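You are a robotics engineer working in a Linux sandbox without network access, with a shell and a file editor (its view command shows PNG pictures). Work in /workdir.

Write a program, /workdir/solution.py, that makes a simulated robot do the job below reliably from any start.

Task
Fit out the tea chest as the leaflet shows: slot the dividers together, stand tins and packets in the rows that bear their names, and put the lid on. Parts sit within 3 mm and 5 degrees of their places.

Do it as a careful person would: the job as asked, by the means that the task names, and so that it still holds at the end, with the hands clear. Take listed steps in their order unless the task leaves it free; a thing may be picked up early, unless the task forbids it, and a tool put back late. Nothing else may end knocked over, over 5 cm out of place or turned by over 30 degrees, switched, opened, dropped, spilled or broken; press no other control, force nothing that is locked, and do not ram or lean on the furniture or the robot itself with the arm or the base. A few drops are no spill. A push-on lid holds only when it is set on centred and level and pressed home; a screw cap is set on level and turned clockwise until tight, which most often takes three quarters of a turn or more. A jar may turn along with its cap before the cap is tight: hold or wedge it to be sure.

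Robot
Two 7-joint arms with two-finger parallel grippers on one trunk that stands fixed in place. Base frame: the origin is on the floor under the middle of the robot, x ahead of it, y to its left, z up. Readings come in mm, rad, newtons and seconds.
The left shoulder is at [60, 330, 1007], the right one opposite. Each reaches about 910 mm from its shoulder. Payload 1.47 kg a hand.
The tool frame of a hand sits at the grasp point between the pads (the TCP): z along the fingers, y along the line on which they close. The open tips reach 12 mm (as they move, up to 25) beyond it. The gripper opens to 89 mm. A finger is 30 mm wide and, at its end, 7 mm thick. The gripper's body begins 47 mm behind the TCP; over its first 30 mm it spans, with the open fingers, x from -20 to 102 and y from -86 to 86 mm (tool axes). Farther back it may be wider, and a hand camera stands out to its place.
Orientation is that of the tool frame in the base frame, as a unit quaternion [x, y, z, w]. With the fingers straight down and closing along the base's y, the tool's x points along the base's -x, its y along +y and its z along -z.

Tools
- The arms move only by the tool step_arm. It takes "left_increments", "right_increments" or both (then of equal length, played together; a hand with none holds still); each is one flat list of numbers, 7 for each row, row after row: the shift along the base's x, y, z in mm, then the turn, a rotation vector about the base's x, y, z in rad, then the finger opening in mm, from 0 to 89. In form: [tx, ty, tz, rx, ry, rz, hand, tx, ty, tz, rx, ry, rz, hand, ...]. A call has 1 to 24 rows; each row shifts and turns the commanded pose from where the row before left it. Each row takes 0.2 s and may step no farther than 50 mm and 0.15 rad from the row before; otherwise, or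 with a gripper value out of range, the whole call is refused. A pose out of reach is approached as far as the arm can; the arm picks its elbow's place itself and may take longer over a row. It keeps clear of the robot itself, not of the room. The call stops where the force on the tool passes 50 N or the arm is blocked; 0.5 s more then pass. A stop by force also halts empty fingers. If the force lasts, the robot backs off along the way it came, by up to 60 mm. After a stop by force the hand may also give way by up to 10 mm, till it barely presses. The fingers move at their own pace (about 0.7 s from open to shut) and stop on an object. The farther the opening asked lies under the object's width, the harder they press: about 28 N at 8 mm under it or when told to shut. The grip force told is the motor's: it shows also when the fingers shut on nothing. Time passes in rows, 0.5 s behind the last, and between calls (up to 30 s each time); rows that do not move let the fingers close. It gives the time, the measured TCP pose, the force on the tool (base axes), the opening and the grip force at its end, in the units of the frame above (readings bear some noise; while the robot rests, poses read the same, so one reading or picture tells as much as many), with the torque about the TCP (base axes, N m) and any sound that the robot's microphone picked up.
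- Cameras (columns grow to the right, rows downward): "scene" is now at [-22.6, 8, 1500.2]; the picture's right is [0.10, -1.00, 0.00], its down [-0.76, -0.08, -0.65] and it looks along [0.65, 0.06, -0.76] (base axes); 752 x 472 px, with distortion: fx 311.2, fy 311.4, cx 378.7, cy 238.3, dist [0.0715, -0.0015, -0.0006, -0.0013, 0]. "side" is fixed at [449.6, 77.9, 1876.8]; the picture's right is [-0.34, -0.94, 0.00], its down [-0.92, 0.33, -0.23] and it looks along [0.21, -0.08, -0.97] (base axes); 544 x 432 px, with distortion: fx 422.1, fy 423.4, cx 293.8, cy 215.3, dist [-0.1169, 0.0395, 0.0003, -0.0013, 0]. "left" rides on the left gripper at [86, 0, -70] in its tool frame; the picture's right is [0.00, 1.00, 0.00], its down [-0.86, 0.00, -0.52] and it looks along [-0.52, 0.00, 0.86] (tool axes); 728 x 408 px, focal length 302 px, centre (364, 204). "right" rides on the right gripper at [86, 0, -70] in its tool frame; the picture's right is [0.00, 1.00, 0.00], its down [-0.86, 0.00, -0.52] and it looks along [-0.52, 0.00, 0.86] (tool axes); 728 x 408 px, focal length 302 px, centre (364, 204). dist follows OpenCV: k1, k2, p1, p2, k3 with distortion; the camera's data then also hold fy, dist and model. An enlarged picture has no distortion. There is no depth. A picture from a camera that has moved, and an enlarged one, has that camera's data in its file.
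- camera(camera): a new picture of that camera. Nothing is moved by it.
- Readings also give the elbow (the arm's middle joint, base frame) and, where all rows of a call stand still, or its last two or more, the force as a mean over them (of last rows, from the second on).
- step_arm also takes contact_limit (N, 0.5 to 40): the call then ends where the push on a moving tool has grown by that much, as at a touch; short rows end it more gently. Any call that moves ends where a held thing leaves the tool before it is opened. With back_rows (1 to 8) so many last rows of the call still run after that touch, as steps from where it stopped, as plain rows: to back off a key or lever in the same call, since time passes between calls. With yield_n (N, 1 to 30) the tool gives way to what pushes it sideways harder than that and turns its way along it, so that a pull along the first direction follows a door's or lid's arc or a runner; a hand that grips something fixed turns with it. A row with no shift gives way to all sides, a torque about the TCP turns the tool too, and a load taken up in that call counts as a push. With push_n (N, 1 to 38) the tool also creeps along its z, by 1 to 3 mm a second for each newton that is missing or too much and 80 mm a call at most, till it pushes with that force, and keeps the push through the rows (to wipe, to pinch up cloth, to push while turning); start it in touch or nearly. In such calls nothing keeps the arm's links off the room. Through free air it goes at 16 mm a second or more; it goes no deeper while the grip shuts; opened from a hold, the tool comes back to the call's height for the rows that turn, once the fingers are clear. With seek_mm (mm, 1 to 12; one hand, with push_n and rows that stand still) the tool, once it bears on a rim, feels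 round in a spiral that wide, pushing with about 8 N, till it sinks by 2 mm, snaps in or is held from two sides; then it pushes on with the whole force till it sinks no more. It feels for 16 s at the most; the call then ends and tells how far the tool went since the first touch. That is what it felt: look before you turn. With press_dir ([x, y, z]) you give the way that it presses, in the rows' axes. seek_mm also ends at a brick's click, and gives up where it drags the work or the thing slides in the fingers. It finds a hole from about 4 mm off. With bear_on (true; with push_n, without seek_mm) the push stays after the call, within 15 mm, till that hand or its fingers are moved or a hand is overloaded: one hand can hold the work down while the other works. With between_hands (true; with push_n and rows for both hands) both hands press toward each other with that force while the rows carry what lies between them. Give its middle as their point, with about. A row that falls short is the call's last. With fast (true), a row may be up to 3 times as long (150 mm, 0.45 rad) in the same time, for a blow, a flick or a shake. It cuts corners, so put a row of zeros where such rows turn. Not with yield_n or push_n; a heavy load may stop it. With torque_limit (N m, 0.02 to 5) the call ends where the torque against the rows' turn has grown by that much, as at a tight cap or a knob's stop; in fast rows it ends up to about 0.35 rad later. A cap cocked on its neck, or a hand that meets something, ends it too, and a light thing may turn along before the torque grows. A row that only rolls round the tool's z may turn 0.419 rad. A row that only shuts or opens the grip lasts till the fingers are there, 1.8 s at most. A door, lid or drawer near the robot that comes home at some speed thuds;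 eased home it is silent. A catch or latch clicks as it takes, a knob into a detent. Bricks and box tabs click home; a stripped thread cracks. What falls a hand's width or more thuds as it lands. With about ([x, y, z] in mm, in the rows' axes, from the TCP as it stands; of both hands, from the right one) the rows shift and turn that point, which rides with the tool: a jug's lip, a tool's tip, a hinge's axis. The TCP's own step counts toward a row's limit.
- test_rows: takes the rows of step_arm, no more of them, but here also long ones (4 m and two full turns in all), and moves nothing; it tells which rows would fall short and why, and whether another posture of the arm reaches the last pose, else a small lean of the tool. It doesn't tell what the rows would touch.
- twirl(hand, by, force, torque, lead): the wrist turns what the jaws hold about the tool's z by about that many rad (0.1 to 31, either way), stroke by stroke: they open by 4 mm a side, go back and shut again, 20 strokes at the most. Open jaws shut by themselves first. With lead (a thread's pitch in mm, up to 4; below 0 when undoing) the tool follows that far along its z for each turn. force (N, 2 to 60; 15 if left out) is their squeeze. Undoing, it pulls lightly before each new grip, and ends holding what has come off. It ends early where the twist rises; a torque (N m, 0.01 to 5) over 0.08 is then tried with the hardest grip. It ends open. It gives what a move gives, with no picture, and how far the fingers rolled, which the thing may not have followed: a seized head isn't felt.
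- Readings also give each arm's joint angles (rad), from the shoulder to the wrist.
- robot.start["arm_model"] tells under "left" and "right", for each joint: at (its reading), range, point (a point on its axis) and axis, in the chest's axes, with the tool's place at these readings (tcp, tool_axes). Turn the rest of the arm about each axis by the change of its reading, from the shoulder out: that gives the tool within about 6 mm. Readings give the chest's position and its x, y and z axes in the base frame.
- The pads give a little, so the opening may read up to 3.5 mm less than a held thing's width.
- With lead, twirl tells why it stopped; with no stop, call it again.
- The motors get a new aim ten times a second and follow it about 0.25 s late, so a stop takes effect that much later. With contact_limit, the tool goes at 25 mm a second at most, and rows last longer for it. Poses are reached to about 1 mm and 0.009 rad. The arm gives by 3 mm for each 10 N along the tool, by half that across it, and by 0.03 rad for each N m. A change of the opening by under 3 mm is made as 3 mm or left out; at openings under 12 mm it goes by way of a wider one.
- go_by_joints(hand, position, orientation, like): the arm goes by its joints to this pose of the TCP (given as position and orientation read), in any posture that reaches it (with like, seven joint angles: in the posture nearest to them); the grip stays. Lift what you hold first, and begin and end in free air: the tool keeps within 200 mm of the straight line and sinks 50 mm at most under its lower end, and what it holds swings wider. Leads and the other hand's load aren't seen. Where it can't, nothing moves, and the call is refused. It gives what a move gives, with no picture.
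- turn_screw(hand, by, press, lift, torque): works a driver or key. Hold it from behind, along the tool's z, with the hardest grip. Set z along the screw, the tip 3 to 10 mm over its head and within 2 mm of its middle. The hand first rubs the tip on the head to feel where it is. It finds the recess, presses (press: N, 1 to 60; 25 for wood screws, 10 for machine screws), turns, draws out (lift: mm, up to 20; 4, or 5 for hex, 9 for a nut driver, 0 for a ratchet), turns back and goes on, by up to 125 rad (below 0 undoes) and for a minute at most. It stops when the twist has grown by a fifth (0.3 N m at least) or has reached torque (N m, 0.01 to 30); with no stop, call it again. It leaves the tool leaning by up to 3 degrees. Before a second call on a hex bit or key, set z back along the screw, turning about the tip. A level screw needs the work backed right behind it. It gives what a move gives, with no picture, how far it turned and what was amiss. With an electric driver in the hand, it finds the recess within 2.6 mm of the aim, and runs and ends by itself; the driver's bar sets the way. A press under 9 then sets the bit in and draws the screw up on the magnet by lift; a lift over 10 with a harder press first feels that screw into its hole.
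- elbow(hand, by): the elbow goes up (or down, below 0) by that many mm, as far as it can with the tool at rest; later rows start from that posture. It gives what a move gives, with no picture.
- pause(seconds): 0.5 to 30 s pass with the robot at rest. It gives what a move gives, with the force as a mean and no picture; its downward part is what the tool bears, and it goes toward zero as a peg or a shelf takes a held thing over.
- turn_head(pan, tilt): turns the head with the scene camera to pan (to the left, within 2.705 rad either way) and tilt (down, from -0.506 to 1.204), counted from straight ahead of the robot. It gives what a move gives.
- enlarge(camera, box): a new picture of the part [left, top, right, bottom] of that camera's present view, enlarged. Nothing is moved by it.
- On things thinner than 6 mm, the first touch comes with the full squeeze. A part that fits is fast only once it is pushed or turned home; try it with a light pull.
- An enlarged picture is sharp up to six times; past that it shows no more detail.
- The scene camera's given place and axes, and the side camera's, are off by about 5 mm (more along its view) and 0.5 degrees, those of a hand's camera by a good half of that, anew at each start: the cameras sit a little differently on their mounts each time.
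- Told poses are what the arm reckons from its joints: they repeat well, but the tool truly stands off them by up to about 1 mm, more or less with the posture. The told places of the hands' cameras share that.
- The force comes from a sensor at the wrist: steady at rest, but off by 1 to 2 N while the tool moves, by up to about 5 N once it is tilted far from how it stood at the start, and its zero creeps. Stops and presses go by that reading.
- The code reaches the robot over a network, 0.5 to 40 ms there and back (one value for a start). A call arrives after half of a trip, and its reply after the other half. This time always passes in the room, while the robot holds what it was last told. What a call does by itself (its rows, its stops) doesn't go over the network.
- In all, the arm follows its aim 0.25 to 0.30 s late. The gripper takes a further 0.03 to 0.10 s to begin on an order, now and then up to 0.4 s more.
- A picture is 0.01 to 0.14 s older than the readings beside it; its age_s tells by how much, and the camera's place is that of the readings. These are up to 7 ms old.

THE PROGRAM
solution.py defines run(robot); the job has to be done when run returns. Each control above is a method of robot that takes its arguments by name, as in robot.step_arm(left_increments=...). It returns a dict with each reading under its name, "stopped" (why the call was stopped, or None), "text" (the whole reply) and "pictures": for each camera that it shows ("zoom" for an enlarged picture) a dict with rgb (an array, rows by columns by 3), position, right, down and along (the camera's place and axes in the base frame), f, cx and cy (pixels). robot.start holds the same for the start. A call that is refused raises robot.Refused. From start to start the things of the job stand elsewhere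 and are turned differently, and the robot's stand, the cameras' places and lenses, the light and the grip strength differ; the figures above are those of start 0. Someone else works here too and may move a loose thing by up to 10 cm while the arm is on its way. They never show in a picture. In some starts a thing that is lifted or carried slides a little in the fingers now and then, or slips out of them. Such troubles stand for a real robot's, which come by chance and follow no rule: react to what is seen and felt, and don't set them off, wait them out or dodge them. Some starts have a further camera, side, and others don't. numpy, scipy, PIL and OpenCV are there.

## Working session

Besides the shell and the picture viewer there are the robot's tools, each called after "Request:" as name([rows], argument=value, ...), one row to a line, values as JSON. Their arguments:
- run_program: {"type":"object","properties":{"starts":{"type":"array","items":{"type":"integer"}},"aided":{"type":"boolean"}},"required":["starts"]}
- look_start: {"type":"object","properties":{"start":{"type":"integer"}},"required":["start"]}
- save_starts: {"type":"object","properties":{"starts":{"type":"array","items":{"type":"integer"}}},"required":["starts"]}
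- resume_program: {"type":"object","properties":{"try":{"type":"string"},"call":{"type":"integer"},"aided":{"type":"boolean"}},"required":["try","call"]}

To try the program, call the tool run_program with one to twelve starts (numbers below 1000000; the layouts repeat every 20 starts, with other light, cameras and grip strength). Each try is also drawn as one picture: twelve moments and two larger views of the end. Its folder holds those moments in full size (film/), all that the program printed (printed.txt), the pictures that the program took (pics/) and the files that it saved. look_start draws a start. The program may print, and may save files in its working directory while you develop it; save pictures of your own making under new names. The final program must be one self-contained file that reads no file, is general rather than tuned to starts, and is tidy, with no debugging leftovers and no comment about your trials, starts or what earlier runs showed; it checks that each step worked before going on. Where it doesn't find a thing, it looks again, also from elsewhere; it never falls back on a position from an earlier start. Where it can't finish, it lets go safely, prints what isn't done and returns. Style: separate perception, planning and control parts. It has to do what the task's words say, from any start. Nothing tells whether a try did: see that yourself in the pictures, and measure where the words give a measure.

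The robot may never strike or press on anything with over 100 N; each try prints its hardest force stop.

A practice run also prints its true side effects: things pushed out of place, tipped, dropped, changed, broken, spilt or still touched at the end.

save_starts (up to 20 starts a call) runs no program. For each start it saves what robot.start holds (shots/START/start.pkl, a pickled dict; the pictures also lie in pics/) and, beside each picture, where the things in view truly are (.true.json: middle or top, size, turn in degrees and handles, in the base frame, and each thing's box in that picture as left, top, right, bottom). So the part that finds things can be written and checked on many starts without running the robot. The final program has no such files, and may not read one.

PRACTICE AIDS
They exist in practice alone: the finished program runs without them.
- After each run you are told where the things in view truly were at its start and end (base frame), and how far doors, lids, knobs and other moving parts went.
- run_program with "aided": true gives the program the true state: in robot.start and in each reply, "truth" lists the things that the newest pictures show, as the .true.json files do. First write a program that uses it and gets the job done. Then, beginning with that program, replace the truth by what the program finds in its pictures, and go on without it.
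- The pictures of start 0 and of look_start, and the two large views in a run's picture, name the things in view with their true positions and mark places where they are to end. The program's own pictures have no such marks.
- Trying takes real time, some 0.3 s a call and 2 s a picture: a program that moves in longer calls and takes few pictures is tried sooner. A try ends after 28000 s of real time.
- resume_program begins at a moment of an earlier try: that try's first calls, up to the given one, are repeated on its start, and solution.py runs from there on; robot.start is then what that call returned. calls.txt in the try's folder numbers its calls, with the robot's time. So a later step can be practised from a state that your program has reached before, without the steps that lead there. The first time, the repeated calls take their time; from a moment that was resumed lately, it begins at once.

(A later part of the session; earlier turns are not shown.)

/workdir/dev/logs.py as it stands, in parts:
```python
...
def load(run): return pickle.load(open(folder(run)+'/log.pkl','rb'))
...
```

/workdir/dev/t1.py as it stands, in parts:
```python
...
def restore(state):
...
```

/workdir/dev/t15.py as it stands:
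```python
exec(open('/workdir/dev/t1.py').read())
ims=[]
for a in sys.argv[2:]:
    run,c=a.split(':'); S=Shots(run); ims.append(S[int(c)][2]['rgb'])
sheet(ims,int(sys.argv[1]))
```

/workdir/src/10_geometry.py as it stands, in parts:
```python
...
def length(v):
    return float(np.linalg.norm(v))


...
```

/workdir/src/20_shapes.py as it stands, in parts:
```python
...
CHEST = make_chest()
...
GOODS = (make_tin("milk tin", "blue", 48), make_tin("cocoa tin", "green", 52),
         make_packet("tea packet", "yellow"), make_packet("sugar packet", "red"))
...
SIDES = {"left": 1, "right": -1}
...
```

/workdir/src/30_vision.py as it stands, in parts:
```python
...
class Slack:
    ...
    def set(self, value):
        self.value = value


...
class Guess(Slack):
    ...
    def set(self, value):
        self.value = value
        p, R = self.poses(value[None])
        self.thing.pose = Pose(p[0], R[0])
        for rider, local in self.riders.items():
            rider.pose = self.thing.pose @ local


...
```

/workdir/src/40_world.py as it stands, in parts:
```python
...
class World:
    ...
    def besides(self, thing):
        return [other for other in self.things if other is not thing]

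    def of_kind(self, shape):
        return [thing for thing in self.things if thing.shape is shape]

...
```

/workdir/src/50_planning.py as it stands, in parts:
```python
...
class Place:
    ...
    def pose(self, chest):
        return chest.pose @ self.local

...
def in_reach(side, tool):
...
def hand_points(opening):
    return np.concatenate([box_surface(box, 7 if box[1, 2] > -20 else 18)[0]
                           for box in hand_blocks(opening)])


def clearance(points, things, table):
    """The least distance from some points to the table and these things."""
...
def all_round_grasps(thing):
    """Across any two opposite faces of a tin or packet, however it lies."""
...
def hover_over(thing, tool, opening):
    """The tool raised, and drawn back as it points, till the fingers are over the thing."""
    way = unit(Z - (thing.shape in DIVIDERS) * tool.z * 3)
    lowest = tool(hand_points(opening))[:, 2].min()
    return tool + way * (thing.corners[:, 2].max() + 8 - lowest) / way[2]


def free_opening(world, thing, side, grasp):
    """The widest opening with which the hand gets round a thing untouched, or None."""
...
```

Request:
run_program(starts=[157,158,159,160,161,162,163,164], aided=true)

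```text
start 157: the program ran to its end; ended at 1587 s after 825 calls; force stops 0; side effects: none; picture: runs/032_start157/film.png
truly, at the start (base frame, mm): milk tin middle [769.0, -160.0, 752.0], turned -90.0 degrees; milk tin middle [684.0, -312.0, 752.0], turned -90.0 degrees; milk tin middle [599.0, -160.0, 752.0], turned -90.0 degrees; cocoa tin middle [769.0, -236.0, 754.0], turned -90.0 degrees; cocoa tin middle [684.0, -388.0, 754.0], turned -90.0 degrees; cocoa tin middle [599.0, -236.0, 754.0], turned -90.0 degrees; tea packet middle [769.0, -312.0, 753.0], turned -90.0 degrees; tea packet middle [684.0, -160.0, 753.0], turned -90.0 degrees; tea packet middle [599.0, -312.0, 753.0], turned -90.0 degrees; sugar packet middle [769.0, -388.0, 753.0], turned -90.0 degrees; sugar packet middle [684.0, -236.0, 753.0], turned -90.0 degrees; sugar packet middle [599.0, -388.0, 753.0], turned -90.0 degrees; long divider middle [819.0, 40.0, 742.0], turned -90.0 degrees; long divider middle [859.0, 40.0, 742.0], turned -90.0 degrees; short divider middle [558.0, 345.0, 742.0], turned -90.0 degrees; short divider middle [594.0, 345.0, 742.0], turned -90.0 degrees
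truly, at the end (base frame, mm): milk tin middle [670.0, 139.0, 760.0], turned -89.0 degrees; milk tin middle [603.0, 139.0, 760.0], turned -90.0 degrees; milk tin middle [737.0, 138.0, 760.0], turned -91.0 degrees; cocoa tin middle [737.0, 73.0, 762.0], turned -90.0 degrees; cocoa tin middle [604.0, 73.0, 762.0], turned -90.0 degrees; cocoa tin middle [671.0, 73.0, 762.0], turned -90.0 degrees; tea packet middle [604.0, 7.0, 761.0], turned -90.0 degrees; tea packet middle [736.0, 8.0, 761.0], turned -90.0 degrees; tea packet middle [670.0, 7.0, 761.0], turned -90.0 degrees; sugar packet middle [605.0, -59.0, 761.0], turned -89.0 degrees; sugar packet middle [670.0, -59.0, 761.0], turned -90.0 degrees; sugar packet middle [736.0, -59.0, 761.0], turned -90.0 degrees; long divider middle [637.0, 39.0, 750.0], turned -90.0 degrees; long divider middle [703.0, 40.0, 750.0], turned -90.0 degrees; short divider middle [670.0, -27.0, 750.0], turned -180.0 degrees; short divider middle [670.0, 40.0, 750.0], turned 0.0 degrees
Looking again: dropped on purpose.
Looking again: dropped on purpose.
Looking again: dropped on purpose.
Looking again: the milk tin slipped out of the fingers.
Looking again: the milk tin slipped out of the fingers.
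Looking again: dropped on purpose.
Looking again: the sugar packet slipped out of the fingers.
Looking again: dropped on purpose.
Looking again: dropped on purpose.
The tea chest is fitted out.
calls 826 pics 213 cpu 719 sim 1586.8

start 158: the program ran to its end; ended at 1324 s after 716 calls; force stops 0; side effects: none; picture: runs/032_start158/film.png
truly, at the start (base frame, mm): milk tin middle [769.0, -160.0, 752.0], turned -90.0 degrees; milk tin middle [684.0, -312.0, 752.0], turned -90.0 degrees; milk tin middle [599.0, -160.0, 752.0], turned -90.0 degrees; cocoa tin middle [769.0, -236.0, 754.0], turned -90.0 degrees; cocoa tin middle [684.0, -388.0, 754.0], turned -90.0 degrees; cocoa tin middle [599.0, -236.0, 754.0], turned -90.0 degrees; tea packet middle [769.0, -312.0, 753.0], turned -90.0 degrees; tea packet middle [684.0, -160.0, 753.0], turned -90.0 degrees; tea packet middle [599.0, -312.0, 753.0], turned -90.0 degrees; sugar packet middle [769.0, -388.0, 753.0], turned -90.0 degrees; sugar packet middle [684.0, -236.0, 753.0], turned -90.0 degrees; sugar packet middle [599.0, -388.0, 753.0], turned -90.0 degrees; long divider middle [819.0, 40.0, 742.0], turned -90.0 degrees; long divider middle [859.0, 40.0, 742.0], turned -90.0 degrees; short divider middle [558.0, 345.0, 742.0], turned -90.0 degrees; short divider middle [594.0, 345.0, 742.0], turned -90.0 degrees
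truly, at the end (base frame, mm): milk tin middle [670.0, 138.0, 760.0], turned -89.0 degrees; milk tin middle [603.0, 139.0, 760.0], turned -90.0 degrees; milk tin middle [736.0, 137.0, 760.0], turned -89.0 degrees; cocoa tin middle [736.0, 73.0, 762.0], turned -89.0 degrees; cocoa tin middle [604.0, 72.0, 762.0], turned -90.0 degrees; cocoa tin middle [669.0, 72.0, 762.0], turned -90.0 degrees; tea packet middle [604.0, 7.0, 761.0], turned -90.0 degrees; tea packet middle [736.0, 6.0, 761.0], turned -91.0 degrees; tea packet middle [670.0, 7.0, 761.0], turned -90.0 degrees; sugar packet middle [604.0, -59.0, 761.0], turned -90.0 degrees; sugar packet middle [736.0, -59.0, 761.0], turned -90.0 degrees; sugar packet middle [670.0, -59.0, 761.0], turned -90.0 degrees; long divider middle [636.0, 39.0, 750.0], turned -90.0 degrees; long divider middle [702.0, 39.0, 750.0], turned -90.0 degrees; short divider middle [670.0, 39.0, 750.0], turned 0.0 degrees; short divider middle [670.0, 105.0, 750.0], turned 180.0 degrees
Looking again: dropped on purpose.
Looking again: dropped on purpose.
Looking again: dropped on purpose.
Looking again: dropped on purpose.
Looking again: dropped on purpose.
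Looking again: dropped on purpose.
The tea chest is fitted out.
calls 717 pics 174 cpu 447 sim 1323.6

start 159: the program ran to its end; ended at 1367 s after 745 calls; force stops 0; side effects: none; picture: runs/032_start159/film.png
truly, at the start (base frame, mm): milk tin middle [769.0, -160.0, 752.0], turned -90.0 degrees; milk tin middle [684.0, -312.0, 752.0], turned -90.0 degrees; milk tin middle [599.0, -160.0, 752.0], turned -90.0 degrees; cocoa tin middle [769.0, -236.0, 754.0], turned -90.0 degrees; cocoa tin middle [684.0, -388.0, 754.0], turned -90.0 degrees; cocoa tin middle [599.0, -236.0, 754.0], turned -90.0 degrees; tea packet middle [769.0, -312.0, 753.0], turned -90.0 degrees; tea packet middle [684.0, -160.0, 753.0], turned -90.0 degrees; tea packet middle [599.0, -312.0, 753.0], turned -90.0 degrees; sugar packet middle [769.0, -388.0, 753.0], turned -90.0 degrees; sugar packet middle [684.0, -236.0, 753.0], turned -90.0 degrees; sugar packet middle [599.0, -388.0, 753.0], turned -90.0 degrees; long divider middle [819.0, 40.0, 742.0], turned -90.0 degrees; long divider middle [859.0, 40.0, 742.0], turned -90.0 degrees; short divider middle [558.0, 345.0, 742.0], turned -90.0 degrees; short divider middle [594.0, 345.0, 742.0], turned -90.0 degrees
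truly, at the end (base frame, mm): milk tin middle [671.0, 139.0, 760.0], turned -90.0 degrees; milk tin middle [604.0, 139.0, 760.0], turned -90.0 degrees; milk tin middle [736.0, 138.0, 760.0], turned -90.0 degrees; cocoa tin middle [735.0, 73.0, 762.0], turned -90.0 degrees; cocoa tin middle [604.0, 73.0, 762.0], turned -90.0 degrees; cocoa tin middle [669.0, 73.0, 762.0], turned -90.0 degrees; tea packet middle [671.0, 6.0, 761.0], turned -90.0 degrees; tea packet middle [737.0, 7.0, 761.0], turned -90.0 degrees; tea packet middle [603.0, 7.0, 761.0], turned -90.0 degrees; sugar packet middle [669.0, -60.0, 761.0], turned -89.0 degrees; sugar packet middle [735.0, -59.0, 761.0], turned -90.0 degrees; sugar packet middle [603.0, -59.0, 761.0], turned -90.0 degrees; long divider middle [637.0, 40.0, 750.0], turned -90.0 degrees; long divider middle [703.0, 40.0, 750.0], turned -90.0 degrees; short divider middle [670.0, 40.0, 750.0], turned 180.0 degrees; short divider middle [670.0, -27.0, 750.0], turned 180.0 degrees
Looking again: dropped on purpose.
Looking again: dropped on purpose.
Looking again: dropped on purpose.
Looking again: the cocoa tin slipped out of the fingers.
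Looking again: the cocoa tin is not where it was.
Looking again: dropped on purpose.
Looking again: the sugar packet slipped out of the fingers.
Looking again: the sugar packet slipped out of the fingers.
The tea chest is fitted out.
calls 746 pics 189 cpu 539 sim 1367.4

start 160: the program ran to its end; ended at 1234 s after 666 calls; force stops 0; side effects: none; picture: runs/032_start160/film.png
truly, at the start (base frame, mm): milk tin middle [769.0, -160.0, 752.0], turned -90.0 degrees; milk tin middle [684.0, -312.0, 752.0], turned -90.0 degrees; milk tin middle [599.0, -160.0, 752.0], turned -90.0 degrees; cocoa tin middle [769.0, -236.0, 754.0], turned -90.0 degrees; cocoa tin middle [684.0, -388.0, 754.0], turned -90.0 degrees; cocoa tin middle [599.0, -236.0, 754.0], turned -90.0 degrees; tea packet middle [769.0, -312.0, 753.0], turned -90.0 degrees; tea packet middle [684.0, -160.0, 753.0], turned -90.0 degrees; tea packet middle [599.0, -312.0, 753.0], turned -90.0 degrees; sugar packet middle [769.0, -388.0, 753.0], turned -90.0 degrees; sugar packet middle [684.0, -236.0, 753.0], turned -90.0 degrees; sugar packet middle [599.0, -388.0, 753.0], turned -90.0 degrees; long divider middle [819.0, 40.0, 742.0], turned -90.0 degrees; long divider middle [859.0, 40.0, 742.0], turned -90.0 degrees; short divider middle [558.0, 345.0, 742.0], turned -90.0 degrees; short divider middle [594.0, 345.0, 742.0], turned -90.0 degrees
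truly, at the end (base frame, mm): milk tin middle [670.0, 138.0, 760.0], turned -90.0 degrees; milk tin middle [604.0, 139.0, 760.0], turned -90.0 degrees; milk tin middle [736.0, 138.0, 760.0], turned -90.0 degrees; cocoa tin middle [737.0, 72.0, 762.0], turned -90.0 degrees; cocoa tin middle [604.0, 74.0, 762.0], turned -90.0 degrees; cocoa tin middle [670.0, 73.0, 762.0], turned -90.0 degrees; tea packet middle [604.0, 7.0, 761.0], turned -90.0 degrees; tea packet middle [736.0, 7.0, 761.0], turned -90.0 degrees; tea packet middle [670.0, 7.0, 761.0], turned -90.0 degrees; sugar packet middle [604.0, -59.0, 761.0], turned -90.0 degrees; sugar packet middle [735.0, -60.0, 761.0], turned -90.0 degrees; sugar packet middle [670.0, -59.0, 761.0], turned -90.0 degrees; long divider middle [637.0, 39.0, 750.0], turned -90.0 degrees; long divider middle [703.0, 39.0, 750.0], turned -90.0 degrees; short divider middle [670.0, -26.0, 750.0], turned 180.0 degrees; short divider middle [670.0, 39.0, 750.0], turned -1.0 degrees
Looking again: dropped on purpose.
Looking again: dropped on purpose.
Looking again: dropped on purpose.
Looking again: dropped on purpose.
The tea chest is fitted out.
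calls 667 pics 152 cpu 303 sim 1234.3

start 161: the program ran to its end; ended at 548 s after 199 calls; force stops 0; side effects: none; picture: runs/032_start161/film.png
truly, at the start (base frame, mm): milk tin middle [769.0, -160.0, 752.0], turned -90.0 degrees; milk tin middle [684.0, -312.0, 752.0], turned -90.0 degrees; milk tin middle [599.0, -160.0, 752.0], turned -90.0 degrees; cocoa tin middle [769.0, -236.0, 754.0], turned -90.0 degrees; cocoa tin middle [684.0, -388.0, 754.0], turned -90.0 degrees; cocoa tin middle [599.0, -236.0, 754.0], turned -90.0 degrees; tea packet middle [769.0, -312.0, 753.0], turned -90.0 degrees; tea packet middle [684.0, -160.0, 753.0], turned -90.0 degrees; tea packet middle [599.0, -312.0, 753.0], turned -90.0 degrees; sugar packet middle [769.0, -388.0, 753.0], turned -90.0 degrees; sugar packet middle [684.0, -236.0, 753.0], turned -90.0 degrees; sugar packet middle [599.0, -388.0, 753.0], turned -90.0 degrees; long divider middle [819.0, 40.0, 742.0], turned -90.0 degrees; long divider middle [859.0, 40.0, 742.0], turned -90.0 degrees; short divider middle [558.0, 345.0, 742.0], turned -90.0 degrees; short divider middle [594.0, 345.0, 742.0], turned -90.0 degrees
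truly, at the end (base frame, mm): milk tin middle [769.0, -160.0, 752.0], turned -90.0 degrees; milk tin middle [684.0, -312.0, 752.0], turned -90.0 degrees; milk tin middle [599.0, -160.0, 752.0], turned -90.0 degrees; cocoa tin middle [769.0, -236.0, 754.0], turned -90.0 degrees; cocoa tin middle [684.0, -388.0, 754.0], turned -90.0 degrees; cocoa tin middle [599.0, -236.0, 754.0], turned -90.0 degrees; tea packet middle [769.0, -312.0, 753.0], turned -90.0 degrees; tea packet middle [684.0, -160.0, 753.0], turned -90.0 degrees; tea packet middle [599.0, -312.0, 753.0], turned -90.0 degrees; sugar packet middle [769.0, -388.0, 753.0], turned -90.0 degrees; sugar packet middle [684.0, -236.0, 753.0], turned -90.0 degrees; sugar packet middle [599.0, -388.0, 753.0], turned -90.0 degrees; long divider middle [698.0, 40.0, 739.0], turned -78.0 degrees; long divider middle [742.0, 40.0, 742.0], turned -88.0 degrees; short divider middle [558.0, 345.0, 742.0], turned -90.0 degrees; short divider middle [594.0, 345.0, 742.0], turned -90.0 degrees
Looking again: dropped on purpose.
Looking again: dropped on purpose.
Looking again: no long divider is at hand.
Looking again: no long divider is at hand.
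Looking again: no long divider is at hand.
Looking again: no long divider is at hand.
Looking again: no long divider is at hand.
Looking again: no long divider is at hand.
Looking again: no long divider is at hand.
Looking again: no long divider is at hand.
Not in place: long divider, long divider, short divider, short divider, short divider, milk tin, milk tin, milk tin, cocoa tin, cocoa tin, cocoa tin, tea packet, tea packet, tea packet, sugar packet, sugar packet, sugar packet, lid.
calls 200 pics 93 cpu 987 sim 547.0

start 162: the program ran to its end; ended at 2821 s after 1716 calls; force stops 0; side effects: none; picture: runs/032_start162/film.png
truly, at the start (base frame, mm): milk tin middle [769.0, -160.0, 752.0], turned -90.0 degrees; milk tin middle [684.0, -312.0, 752.0], turned -90.0 degrees; milk tin middle [599.0, -160.0, 752.0], turned -90.0 degrees; cocoa tin middle [769.0, -236.0, 754.0], turned -90.0 degrees; cocoa tin middle [684.0, -388.0, 754.0], turned -90.0 degrees; cocoa tin middle [599.0, -236.0, 754.0], turned -90.0 degrees; tea packet middle [769.0, -312.0, 753.0], turned -90.0 degrees; tea packet middle [684.0, -160.0, 753.0], turned -90.0 degrees; tea packet middle [599.0, -312.0, 753.0], turned -90.0 degrees; sugar packet middle [769.0, -388.0, 753.0], turned -90.0 degrees; sugar packet middle [684.0, -236.0, 753.0], turned -90.0 degrees; sugar packet middle [599.0, -388.0, 753.0], turned -90.0 degrees; long divider middle [819.0, 40.0, 742.0], turned -90.0 degrees; long divider middle [859.0, 40.0, 742.0], turned -90.0 degrees; short divider middle [558.0, 345.0, 742.0], turned -90.0 degrees; short divider middle [594.0, 345.0, 742.0], turned -90.0 degrees
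truly, at the end (base frame, mm): milk tin middle [741.0, 10.0, 760.0], turned -92.0 degrees; milk tin middle [670.0, 139.0, 760.0], turned -89.0 degrees; milk tin middle [736.0, 139.0, 760.0], turned -90.0 degrees; cocoa tin middle [736.0, 72.0, 762.0], turned -90.0 degrees; cocoa tin middle [603.0, 73.0, 762.0], turned -91.0 degrees; cocoa tin middle [669.0, 73.0, 762.0], turned -90.0 degrees; tea packet middle [599.0, -390.0, 753.0], turned -90.0 degrees; tea packet middle [670.0, 7.0, 761.0], turned -90.0 degrees; tea packet middle [604.0, 7.0, 761.0], turned -90.0 degrees; sugar packet middle [604.0, -60.0, 761.0], turned -90.0 degrees; sugar packet middle [735.0, -58.0, 761.0], turned -90.0 degrees; sugar packet middle [670.0, -59.0, 761.0], turned -90.0 degrees; long divider middle [637.0, 40.0, 750.0], turned -90.0 degrees; long divider middle [703.0, 40.0, 750.0], turned -90.0 degrees; short divider middle [669.0, -26.0, 750.0], turned -180.0 degrees; short divider middle [670.0, 106.0, 750.0], turned 0.0 degrees
Looking again: dropped on purpose.
Looking again: dropped on purpose.
Looking again: dropped on purpose.
Looking again: dropped on purpose.
Looking again: dropped on purpose.
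Looking again: dropped on purpose.
Not in place: milk tin, tea packet, lid.
calls 1717 pics 303 cpu 754 sim 2821.2

start 163: the program ran to its end; ended at 1347 s after 732 calls; force stops 0; side effects: none; picture: runs/032_start163/film.png
truly, at the start (base frame, mm): milk tin middle [769.0, -160.0, 752.0], turned -90.0 degrees; milk tin middle [684.0, -312.0, 752.0], turned -90.0 degrees; milk tin middle [599.0, -160.0, 752.0], turned -90.0 degrees; cocoa tin middle [769.0, -236.0, 754.0], turned -90.0 degrees; cocoa tin middle [684.0, -388.0, 754.0], turned -90.0 degrees; cocoa tin middle [599.0, -236.0, 754.0], turned -90.0 degrees; tea packet middle [769.0, -312.0, 753.0], turned -90.0 degrees; tea packet middle [684.0, -160.0, 753.0], turned -90.0 degrees; tea packet middle [599.0, -312.0, 753.0], turned -90.0 degrees; sugar packet middle [769.0, -388.0, 753.0], turned -90.0 degrees; sugar packet middle [684.0, -236.0, 753.0], turned -90.0 degrees; sugar packet middle [599.0, -388.0, 753.0], turned -90.0 degrees; long divider middle [819.0, 40.0, 742.0], turned -90.0 degrees; long divider middle [859.0, 40.0, 742.0], turned -90.0 degrees; short divider middle [558.0, 345.0, 742.0], turned -90.0 degrees; short divider middle [594.0, 345.0, 742.0], turned -90.0 degrees
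truly, at the end (base frame, mm): milk tin middle [604.0, 140.0, 760.0], turned -90.0 degrees; milk tin middle [670.0, 140.0, 760.0], turned -89.0 degrees; milk tin middle [736.0, 139.0, 760.0], turned -90.0 degrees; cocoa tin middle [736.0, 73.0, 762.0], turned -90.0 degrees; cocoa tin middle [605.0, 74.0, 762.0], turned -90.0 degrees; cocoa tin middle [670.0, 73.0, 762.0], turned -89.0 degrees; tea packet middle [603.0, 7.0, 761.0], turned -90.0 degrees; tea packet middle [735.0, 7.0, 761.0], turned -90.0 degrees; tea packet middle [671.0, 8.0, 761.0], turned -90.0 degrees; sugar packet middle [603.0, -59.0, 761.0], turned -90.0 degrees; sugar packet middle [736.0, -59.0, 761.0], turned -90.0 degrees; sugar packet middle [670.0, -58.0, 761.0], turned -90.0 degrees; long divider middle [637.0, 40.0, 750.0], turned -90.0 degrees; long divider middle [703.0, 40.0, 750.0], turned -90.0 degrees; short divider middle [670.0, -26.0, 750.0], turned -180.0 degrees; short divider middle [670.0, 40.0, 750.0], turned 180.0 degrees
Looking again: dropped on purpose.
Looking again: dropped on purpose.
Looking again: dropped on purpose.
Looking again: dropped on purpose.
The tea chest is fitted out.
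calls 733 pics 161 cpu 455 sim 1346.7

start 164: the program ran to its end; ended at 1254 s after 497 calls; force stops 0; side effects: none; picture: runs/032_start164/film.png
truly, at the start (base frame, mm): milk tin middle [769.0, -160.0, 752.0], turned -90.0 degrees; milk tin middle [684.0, -312.0, 752.0], turned -90.0 degrees; milk tin middle [599.0, -160.0, 752.0], turned -90.0 degrees; cocoa tin middle [769.0, -236.0, 754.0], turned -90.0 degrees; cocoa tin middle [684.0, -388.0, 754.0], turned -90.0 degrees; cocoa tin middle [599.0, -236.0, 754.0], turned -90.0 degrees; tea packet middle [769.0, -312.0, 753.0], turned -90.0 degrees; tea packet middle [684.0, -160.0, 753.0], turned -90.0 degrees; tea packet middle [599.0, -312.0, 753.0], turned -90.0 degrees; sugar packet middle [769.0, -388.0, 753.0], turned -90.0 degrees; sugar packet middle [684.0, -236.0, 753.0], turned -90.0 degrees; sugar packet middle [599.0, -388.0, 753.0], turned -90.0 degrees; long divider middle [819.0, 40.0, 742.0], turned -90.0 degrees; long divider middle [859.0, 40.0, 742.0], turned -90.0 degrees; short divider middle [558.0, 345.0, 742.0], turned -90.0 degrees; short divider middle [594.0, 345.0, 742.0], turned -90.0 degrees
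truly, at the end (base frame, mm): milk tin middle [769.0, -160.0, 752.0], turned -90.0 degrees; milk tin middle [684.0, -312.0, 752.0], turned -90.0 degrees; milk tin middle [599.0, -160.0, 752.0], turned -90.0 degrees; cocoa tin middle [769.0, -236.0, 754.0], turned -90.0 degrees; cocoa tin middle [684.0, -388.0, 754.0], turned -90.0 degrees; cocoa tin middle [599.0, -236.0, 754.0], turned -90.0 degrees; tea packet middle [769.0, -312.0, 753.0], turned -90.0 degrees; tea packet middle [684.0, -160.0, 753.0], turned -90.0 degrees; tea packet middle [599.0, -312.0, 753.0], turned -90.0 degrees; sugar packet middle [769.0, -388.0, 753.0], turned -90.0 degrees; sugar packet middle [684.0, -236.0, 753.0], turned -90.0 degrees; sugar packet middle [599.0, -388.0, 753.0], turned -90.0 degrees; long divider middle [636.0, 40.0, 750.0], turned -90.0 degrees; long divider middle [702.0, 40.0, 750.0], turned -90.0 degrees; short divider middle [514.0, 253.0, 725.0], turned -105.0 degrees; short divider middle [670.0, -26.0, 750.0], turned -180.0 degrees
Looking again: dropped on purpose.
Looking again: dropped on purpose.
Looking again: dropped on purpose.
Looking again: no short divider is at hand.
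Looking again: no short divider is at hand.
Looking again: no short divider is at hand.
Looking again: no short divider is at hand.
Looking again: no short divider is at hand.
Looking again: no short divider is at hand.
Looking again: no short divider is at hand.
Looking again: no short divider is at hand.
Looking again: no short divider is at hand.
Looking again: no short divider is at hand.
Not in place: short divider, milk tin, milk tin, milk tin, cocoa tin, cocoa tin, cocoa tin, tea packet, tea packet, tea packet, sugar packet, sugar packet, sugar packet, lid.
calls 498 pics 191 cpu 1125 sim 1252.7
```

```bash
cd /workdir; ./sm 032_start161 | head -14; echo; ./sm 032_start164 | head -26; echo; ./sm 032_start162 | awk '/milk/{p=1} p' | head -40
```

```text
[25] PLAN long [819 39 742] yaw 90 left cost 23 w 6 op 22 toolz [33 -25 -90] -> place [636 39 750] yaw 90
[42] DROPPED long row 4 of 9 [697 46 833]
[61] FOUND long [698 40 739 ] yaw -77 Z 0.03 | [-0 0 -0 ] yaw -78 tilt 90
[61] PLAN long [859 39 742] yaw 90 left cost 35 w 6 op 18 toolz [51 -25 -81] -> place [636 39 750] yaw 90
[75] DROPPED long row 3 of 11 [748 45 838]
[94] FOUND long [742 39 742] yaw -87 Z 0.11 | [-0 0 -0] yaw -88 tilt 85
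[94] TROUBLE no long is at hand
[109] FOUND long [742 39 742] yaw -87 Z 0.11 | [-0 0 -0] yaw -88 tilt 85
[109] FOUND long [698 40 739 ] yaw 102 Z 0.03 | [-0 -0 0 ] yaw -78 tilt 90
[109] TROUBLE no long is at hand
[124] FOUND long [742 39 742] yaw -87 Z 0.11 | [-0 0 -0] yaw -88 tilt 85
[124] FOUND long [698 40 739 ] yaw -77 Z 0.03 | [-0 -0 0 ] yaw -78 tilt 90
[124] TROUBLE no long is at hand
[139] FOUND long [698 40 738] yaw 102 Z 0.02 | [-0 -0 0] yaw -78 tilt 90

[25] PLAN long [819 39 741] yaw -90 left cost 23 w 6 op 22 toolz [33 -25 -90] -> place [636 40 749] yaw -90
[42] DROPPED long row 6 of 9 [651 45 837]
[61] FOUND long [658 40 749] yaw -89 | [-1 -0 0] yaw -90 tilt 0
[61] PLAN long [658 40 749] yaw -89 left cost 3 w 6 op 22 toolz [3 -25 -96] -> place [636 40 749] yaw -90
[108] FILLED long misfit 0.31
[108] PLAN long [859 39 741] yaw -90 left cost 35 w 6 op 18 toolz [51 -25 -81] -> place [702 40 749] yaw -90
[122] DROPPED long row 6 of 8 [702 45 839]
[141] FOUND long [702 40 749] yaw -90 | [-0 -0 0] yaw -90 tilt 0
[141] PLAN short [594 345 741] yaw -90 left cost 7 w 6 op 22 toolz [0 25 -96] -> place [669 -26 749] yaw 179
[187] FILLED short misfit 0.26
[187] PLAN short [558 345 741] yaw 89 left cost 7 w 6 op 22 toolz [0 25 -96] -> place [670 40 750 ] yaw 0
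[199] DROPPED short row 6 of 15 [611 188 834]
[230] SURVEYED missing ['short']
[230] PLAN short [630 345 741] yaw -90 left cost 8 w 6 op 14 toolz [-0 17 -98] -> place [669 39 749] yaw 180
[274] FILLED short misfit 0.21
[274] TROUBLE no short is at hand
[305] SURVEYED missing ['short']
[305] TROUBLE no short is at hand
[332] SURVEYED missing ['short']
[332] TROUBLE no short is at hand
[347] FOUND short [514 253 724] yaw 74 Z 0.20 | [-0 -0 0] yaw -105 tilt 79
[347] TROUBLE no short is at hand
[374] SURVEYED missing ['short']
[374] TROUBLE no short is at hand
[401] FOUND short [514 253 724] yaw 74 Z 0.20 | [-0 -0 0] yaw -105 tilt 79
[401] TROUBLE no short is at hand

[441] PLAN milk tin [598 -161 751] yaw 0 left cost 21 w 47 op 64 toolz [10 0 -99] -> place [735 137 759] yaw -0
[459] FILLED milk tin misfit 0.24
[459] PLAN milk tin [769 -161 751] yaw -0 right cost 12 w 47 op 64 toolz [25 6 -96] -> place [669 137 759] yaw -0
[469] DROPPED milk tin row 7 of 15 [709 14 845 ]
[486] FOUND milk tin [741 10 758] yaw 89 Z -0.04 | [-0 -0 1] yaw -92 tilt 90
[486] FOUND sugar packet [657 -252 752] yaw 0 | [0 0 0] yaw -89 tilt 0
[486] PLAN milk tin [684 -313 751] yaw 0 right cost 21 w 47 op 64 toolz [12 22 -96] -> place [669 138 759] yaw -0
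[502] FILLED milk tin misfit 0.25
[502] PLAN cocoa tin [769 -237 753] yaw -0 right cost 15 w 47 op 64 toolz [35 -0 -93] -> place [735 71 761 ] yaw -0
[518] FILLED cocoa tin misfit 0.24
[518] PLAN cocoa tin [598 -237 753] yaw 0 right cost 0 w 47 op 64 toolz [10 0 -99] -> place [669 71 761] yaw -0
[535] FILLED cocoa tin misfit 0.34
[535] PLAN cocoa tin [684 -389 753] yaw 0 right cost 0 w 47 op 64 toolz [10 0 -99] -> place [603 72 761] yaw -0
[552] FILLED cocoa tin misfit 0.09
[552] PLAN tea packet [683 -161 752] yaw -0 right cost 1 w 44 op 61 toolz [10 -0 -99] -> place [669 6 760] yaw -0
[567] FILLED tea packet misfit 0.41
[567] PLAN tea packet [598 -313 752] yaw 0 right cost 0 w 44 op 61 toolz [10 0 -99] -> place [603 6 760] yaw -0
[574] DROPPED tea packet row 3 of 15 [599 -231 842]
[591] FOUND tea packet [598 -238 752] yaw -3 | [0 1 0] yaw -93 tilt 0
[591] PLAN tea packet [598 -238 752] yaw -3 right cost 1 w 44 op 61 toolz [10 -0 -99] -> place [603 6 760] yaw -0
[607] FILLED tea packet misfit 0.33
[607] PLAN tea packet [768 -313 752] yaw -0 right cost -9 w 44 op 61 toolz [15 -0 -98] -> rescue [769 -237 752] yaw 0
[619] put_down None
[622] FILLED tea packet misfit 82.42
[622] PLAN tea packet [768 -238 752] yaw 0 right cost -9 w 44 op 61 toolz [15 0 -98] -> rescue [769 -237 752] yaw 0
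[634] put_down None
[637] FILLED tea packet misfit 82.34
[637] PLAN tea packet [769 -238 752] yaw -0 right cost -9 w 44 op 61 toolz [15 -0 -98] -> rescue [769 -237 752] yaw 0
[649] put_down None
[652] FILLED tea packet misfit 82.46
[652] PLAN tea packet [769 -238 752] yaw 0 right cost -9 w 44 op 61 toolz [15 0 -98] -> rescue [769 -237 752] yaw 0
[664] put_down None
[667] FILLED tea packet misfit 82.62
[667] PLAN tea packet [770 -239 752] yaw -0 right cost -9 w 44 op 61 toolz [15 -0 -98] -> rescue [769 -237 752] yaw 0
[678] put_down None
[681] FILLED tea packet misfit 82.07
[681] PLAN tea packet [770 -237 752] yaw -0 right cost -9 w 44 op 61 toolz [15 -0 -98] -> rescue [769 -237 752] yaw 0
[692] put_down None
[695] FILLED tea packet misfit 82.12
[695] PLAN sugar packet [657 -252 752] yaw 0 right cost 0 w 44 op 61 toolz [10 0 -99] -> place [735 -59 760] yaw -0
```

```bash
cd /workdir; sed -n 1,109p src/40_world.py; grep -n "FLANGE =\|^SEEN\|^WELL_SEEN" src/*.py; sed -n '/^def fingertip/,/^def arm_solids/p' src/20_shapes.py
```

```text
# ======================================================================================
# Perception II: finding the parts and keeping track of them
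# ======================================================================================

SEEN = 0.5                      # the least score at which a thing counts as seen
WELL_SEEN = 0.66                # below this, a better pose may lie near by


def rest_height(shape, attitude):
    return -(shape.corners @ attitude[2]).min()


@functools.lru_cache(maxsize=None)
def attitudes(shape, any_way_up):
    """The turns in which a tin or packet is looked for."""
    spins = [turn(spin * DEG * Z) for spin in range(0, 1 if shape.is_round else 90, 18)]
    tilts = np.linspace(0, np.pi, 9) if any_way_up else [0]
    return [turn(yaw * Z) @ turn(tilt * X) @ spin for tilt in tilts for spin in spins
            for yaw in np.linspace(0, 2 * np.pi, 1 + int(17 * np.sin(tilt)), endpoint=False)]


def flips(shape):
    """The turns that stand a part on another face and leave its outline much the same."""
    is_packet = shape in GOODS and not shape.is_round
    quarters = [side * np.pi / 2 * axis for side in (-1, 1) for axis in (X, Y) if is_packet]
    return [Pose(R=turn(vector)) for vector in (np.pi * X, *quarters)]


def new_lines(view, z, known):
    """The long straight edges of a picture that no known thing explains, were they all at one height."""
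    edges = view.project(np.concatenate([
        t.pose(t.shape.points[facing(t.shape, t.pose.local(view.pose.p))]) for t in known]))
    for (a, b), ends in zip(view.lines, view.on_plane(view.lines, z)):
        size, (du, dv) = length(ends[1] - ends[0]), unit(b - a)
        if size > 38:
            along, across = ((edges - (a + b) / 2) @ [[du, -dv], [dv, du]]).T
            if ((abs(along) < length(b - a) / 2) & (abs(across) < 1.3)).sum() < size / 8:
                yield ends


def lines_in_space(views, table, known, count=90):
    """The new straight edges over the table that the views agree on best."""
    depths = [view.depth_map([thing.solid for thing in known]) for view in views]
    heights = table + np.array([ends for ends in itertools.product(range(-12, 100, 3), repeat=2) if np.ptp(ends) < 42])
    shares, found = np.linspace(0.05, 0.95, 7)[:, None], []
    for view in views:
        for line in new_lines(view, table + 20, known):
            ends = view.on_plane(view.project(line), heights[:, :, None])
            along = ends[:, 1:] - ends[:, :1]
            points = ends[:, :1] + shares * along
            matched, shown = sum(
                other.edge_match(depth, other.pose.local(points), along @ other.pose.R, True, 1.5)
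                for other, depth in zip(views, depths))
            score = matched / (shown + 10) * (abs(unit(along)[:, 0, 2]) < 0.45)
            best = score.argmax()
            if heights[best].mean() > table + 1:
                found.append((score[best], ends[best]))
    return [ends for _, ends in sorted(found, key=lambda pair: -pair[0])[:count]]


def poses_along(shape, lines, rolls, floors):
    """Poses, rolled by so many degrees, that lay an edge of the shape along one of the lines."""
    found, box = [], np.minimum(shape.corners, shape.half)
    for (a, b), k in itertools.product(lines, (0, 1)):
        along, play = unit(b - a), shape.half[k] - length(b - a) / 2
        if play < -4:
            continue
        slides = np.outer(np.linspace(-play, play, int(abs(play) / 3) + 2), along)
        frame = axes_from(np.cross(along, np.cross(Z, along)), along) @ turn(-k * np.pi / 2 * Z)
        for R in turn(np.outer(rolls, along) * DEG) @ frame:
            for offset in box[box[:, k] > 0] * (np.arange(3) != k):
                p = (a + b) / 2 - R @ offset + slides
                lowest = p[:, 2] - rest_height(shape, R)
                found += [(q, R) for q in p[(lowest > floors[0] - 3) & (lowest < floors[-1] + 3)]]
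    return found


def colour_spots(views, shape, floors, known):
    """Likely middles of a tin or packet: where the views show its colour, and no known one explains it."""
    votes, points = [], []
    for view in views:
        width, height = view.size
        taken = np.isfinite(view.depth_map([t.solid for t in known if t.shape in GOODS]))
        free = np.float32(view.mask(shape.colour) & ~taken[:height, :width])
        step = max(2, int(6 * view.f / length(view.on_plane(view.size / 2, floors[0]) - view.pose.p)))
        dense = cv2.blur(free, (6 * step, 6 * step))
        pixels = np.argwhere(dense[::step, ::step] > 0.35)[:, ::-1] * step + 0.5
        points += [view.on_plane(pixels, floor + shape.half[2]) for floor in floors]
        votes.append(dense)
    points = np.concatenate(points)
    share, count = np.zeros((2, len(points)))
    for view, dense in zip(views, votes):
        pixels, eye = view.project(points), view.pose.p
        shown = view.inside(pixels) & (ray_entry(eye, points - eye, view.robot_solids) > 1)
        share[shown] += dense[tuple(pixels[shown].astype(int).T[::-1])]
        count += shown
    return points, share / (count + 0.3)


def best_apart(p, scores, count, apart, R=None):
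    """The indices of the best places, no two of them nearer than a distance unless turned otherwise."""
    chosen, left = [], np.argsort(-scores)
    while len(left) and len(chosen) < count:
        chosen.append(left[0])
        differs = np.linalg.norm(p[left] - p[left[0]], axis=1) > apart
        left = left[differs if R is None else differs | (R[left, :, 2] @ R[left[0], :, 2] < 0.7)]
    return chosen

src/20_shapes.py:217:FLANGE = 247.0                  # how far behind the TCP the wrist begins
src/40_world.py:6:SEEN = 0.5                      # the least score at which a thing counts as seen
src/40_world.py:7:WELL_SEEN = 0.66                # below this, a better pose may lie near by
def fingertip(opening):
    """How far the finger tips reach beyond the TCP."""
    return float(np.sqrt(55.0 ** 2 - (opening / 2 - 8.6) ** 2) - 29.9)


def hand_blocks(opening):
    """Fingers, gripper body, camera and wrist, in the tool frame."""
    tip, gap = fingertip(opening), opening / 2
    blocks = [block(20, 58 + 0.63 * gap, (-77, -47)), block(42, 64, (-250, -77)),
              block((70, 104), 20, (-104, -56)), block((-72, 80), 25, (-175, -104))]
    for side in (-1, 1):
        blocks += [block(half, (side * gap, side * (gap + out)), (back, tip - front)) for half, out, back, front in (
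            (15, 7, tip - 41, 0), (9, 13, tip - 41, 8), (16, 19, -47, 39), (12, 31, -47, 45), (12, 55 - gap / 4, -47, 54))]
    return np.array(blocks)


def arm_solids(side, tool, opening, elbow):
```

```bash
cd /workdir; cat > /tmp/t.py <<'E'
exec(open('/workdir/dev/t1.py').read())
np.set_printoptions(precision=1)
log=load('032_start162'); W,m=restore(log[487][2]['state'])
t=min(W.of_kind(GOODS[0]),key=lambda t:length(t.pose.p-(741,10,758))); print(t.pose.p,t.pose.z,W.table,W.chest.pose.p)
import collections; why=collections.Counter()
fixed=[o for o in W.besides(t) if o.seated or o.shape is CHEST]
for g in all_round_grasps(t):
    tool=t.pose@g.closing
    for side in SIDES:
        if not in_reach(side,tool): why['reach',g.width]+=1; continue
        c=[clearance(tool(hand_points(round(g.width)+gap)),fixed,-np.inf) for gap in (0,5)]
        o=free_opening(W,t,side,g)
        print(side,g.width,'toolz',tool.z*100,'low',round(tool(hand_points(round(g.width)))[:,2].min()-W.table,1),np.round(c,1),o, 'hover',in_reach(side,hover_over(t,tool,65))) if g.width==48 else None
print(why)
E
python3 /tmp/t.py
```

```text
[741.4  10.2 758.8] [ 1. -0. -0.] 727.2770128762593 [669.1  39.  727.5]
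right 48.0 toolz [ -2.4  58.5 -81. ] low 15.2 [-1.4 -2.9] None hover True
right 48.0 toolz [ -2.4  58.5 -81. ] low 23.3 [-1.  -2.8] None hover True
right 48.0 toolz [ -2.4  58.5 -81. ] low 29.8 [-0.9 -2.7] None hover True
right 48.0 toolz [ -1.9  70.5 -70.9] low 14.2 [-1.5 -2.8] None hover True
right 48.0 toolz [ -1.9  70.5 -70.9] low 21.3 [-1.1 -2.8] None hover True
right 48.0 toolz [ -1.9  70.5 -70.9] low 27.0 [-1.  -2.6] None hover True
right 48.0 toolz [ -1.3  80.7 -59. ] low 13.6 [-1.6 -2.8] None hover True
right 48.0 toolz [ -1.3  80.7 -59. ] low 19.5 [-1.3 -2.8] None hover True
right 48.0 toolz [ -1.3  80.7 -59. ] low 24.2 [-1.  -2.7] None hover True
left 48.0 toolz [ -2.9 -81.1 -58.5] low -12.0 [-3. -3.] None hover True
left 48.0 toolz [ -2.9 -81.1 -58.5] low -6.1 [-4. -4.] None hover True
left 48.0 toolz [ -2.9 -81.1 -58.5] low -1.5 [-2.1 -3. ] None hover True
left 48.0 toolz [ -3.2 -70.9 -70.4] low 7.0 [-1.3 -3. ] None hover True
left 48.0 toolz [ -3.2 -70.9 -70.4] low 14.1 [-1. -3.] None hover True
left 48.0 toolz [ -3.2 -70.9 -70.4] low 19.7 [-0.6 -2.9] None hover True
left 48.0 toolz [ -3.5 -59.  -80.7] low 15.1 [-1.3 -2.9] None hover True
left 48.0 toolz [ -3.5 -59.  -80.7] low 23.2 [-0.8 -3. ] None hover True
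left 48.0 toolz [ -3.5 -59.  -80.7] low 29.7 [-0.6 -3. ] None hover True
right 48.0 toolz [ -1.3  80.7 -59. ] low -11.2 [-3.8 -3.8] None hover True
right 48.0 toolz [ -1.3  80.7 -59. ] low -5.3 [-1.8 -2.8] None hover True
right 48.0 toolz [ -1.3  80.7 -59. ] low -0.6 [-1.  -2.7] None hover True
right 48.0 toolz [ -1.9  70.5 -70.9] low 7.9 [-1.5 -2.8] None hover True
right 48.0 toolz [ -1.9  70.5 -70.9] low 15.0 [-1.1 -2.8] None hover True
right 48.0 toolz [ -1.9  70.5 -70.9] low 20.6 [-1.  -2.6] None hover True
right 48.0 toolz [ -2.4  58.5 -81. ] low 15.2 [-1.4 -2.9] None hover True
right 48.0 toolz [ -2.4  58.5 -81. ] low 23.3 [-1.  -2.8] None hover True
right 48.0 toolz [ -2.4  58.5 -81. ] low 29.8 [-0.9 -2.7] None hover True
left 48.0 toolz [ -3.5 -59.  -80.7] low 15.1 [-1.3 -2.9] None hover True
left 48.0 toolz [ -3.5 -59.  -80.7] low 23.2 [-0.8 -3. ] None hover True
left 48.0 toolz [ -3.5 -59.  -80.7] low 29.7 [-0.6 -3. ] None hover True
left 48.0 toolz [ -3.2 -70.9 -70.4] low 14.2 [-1.3 -3. ] None hover True
left 48.0 toolz [ -3.2 -70.9 -70.4] low 21.2 [-1. -3.] None hover True
left 48.0 toolz [ -3.2 -70.9 -70.4] low 26.9 [-0.6 -2.9] None hover True
left 48.0 toolz [ -2.9 -81.1 -58.5] low 13.6 [-1.6 -3. ] None hover True
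left 48.0 toolz [ -2.9 -81.1 -58.5] low 19.5 [-1.6 -3. ] None hover True
left 48.0 toolz [ -2.9 -81.1 -58.5] low 24.1 [-2.1 -3. ] None hover True
Counter({('reach', np.float64(47.0)): 227, ('reach', np.float64(48.0)): 120})
```

```bash
cd /workdir; python3 - <<'E'
import glob,re,numpy as np
np.set_printoptions(precision=0,suppress=True)
tot={}
for f in sorted(glob.glob('runs/0[12][0-9]_*/notes.txt')+glob.glob('runs/03*/notes.txt')):
    seen=set()
    for l in open(f):
        m=re.match(r'\[(\d+)\] FOUND (\w+) [a-z ]*\[([^\]]*)\]',l)
        if m:
            p=np.array(m[3].split(),float); k=(m[2],*(p[:2]//8))
            if k in seen: continue
            seen.add(k); kind='div' if m[2] in('long','short') else 'lid' if m[2]=='lid' else 'goods'; tot[kind]=tot.get(kind,0)+1
            if p[0]<548 or p[0]>875 or p[1]>470 or p[1]<-420 or (kind=='div' and p[2]<729): print(f[5:17],l.strip()[:130])
print(tot)
E
```

```text
027_start136 [443] FOUND short divider [632.2 348.2 725.1] yaw 91.0 up [-1.1 -1.1] | no truth near
028_start136 [438] FOUND cocoa tin [ 657.  -483.2  743.4] yaw 18.2 up [ 18.2 -71.7] Z -0.03 | true-est [-1.   0.2  0.6] yaw 17.0 tilt 90
029_start145 [507] FOUND cocoa tin [ 527.  -287.7  747.9] yaw -95.7 up [-74.   6.] Z -0.26 | true-est [3.  0.7 0.1] yaw -76.0 tilt 103
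032_start164 [347] FOUND short divider [514.6 253.1 724.6] yaw 74.5 up [ 70.2 -15.8] Z 0.20 | true-est [-0.6 -0.1  0.4] yaw -105.0 tilt 79
{'goods': 266, 'lid': 18, 'div': 61}
```

```bash
cd /workdir; grep -n "SURVEY$" runs/032_start164/notes.txt | sed -n 7,8p; python3 dev/t15.py 2 032_start164:345 032_start164:346 032_start164:347 032_start164:336 2>&1 | tail -3
```

```text
461:[332] SURVEY
493:[347] SURVEY
    c,p,st,f=s.at[i]; return i,c,dict(p,rgb=cv2.imread(f)[:,:,::-1].copy()),st
             ~~~~^^^
KeyError: 345
```

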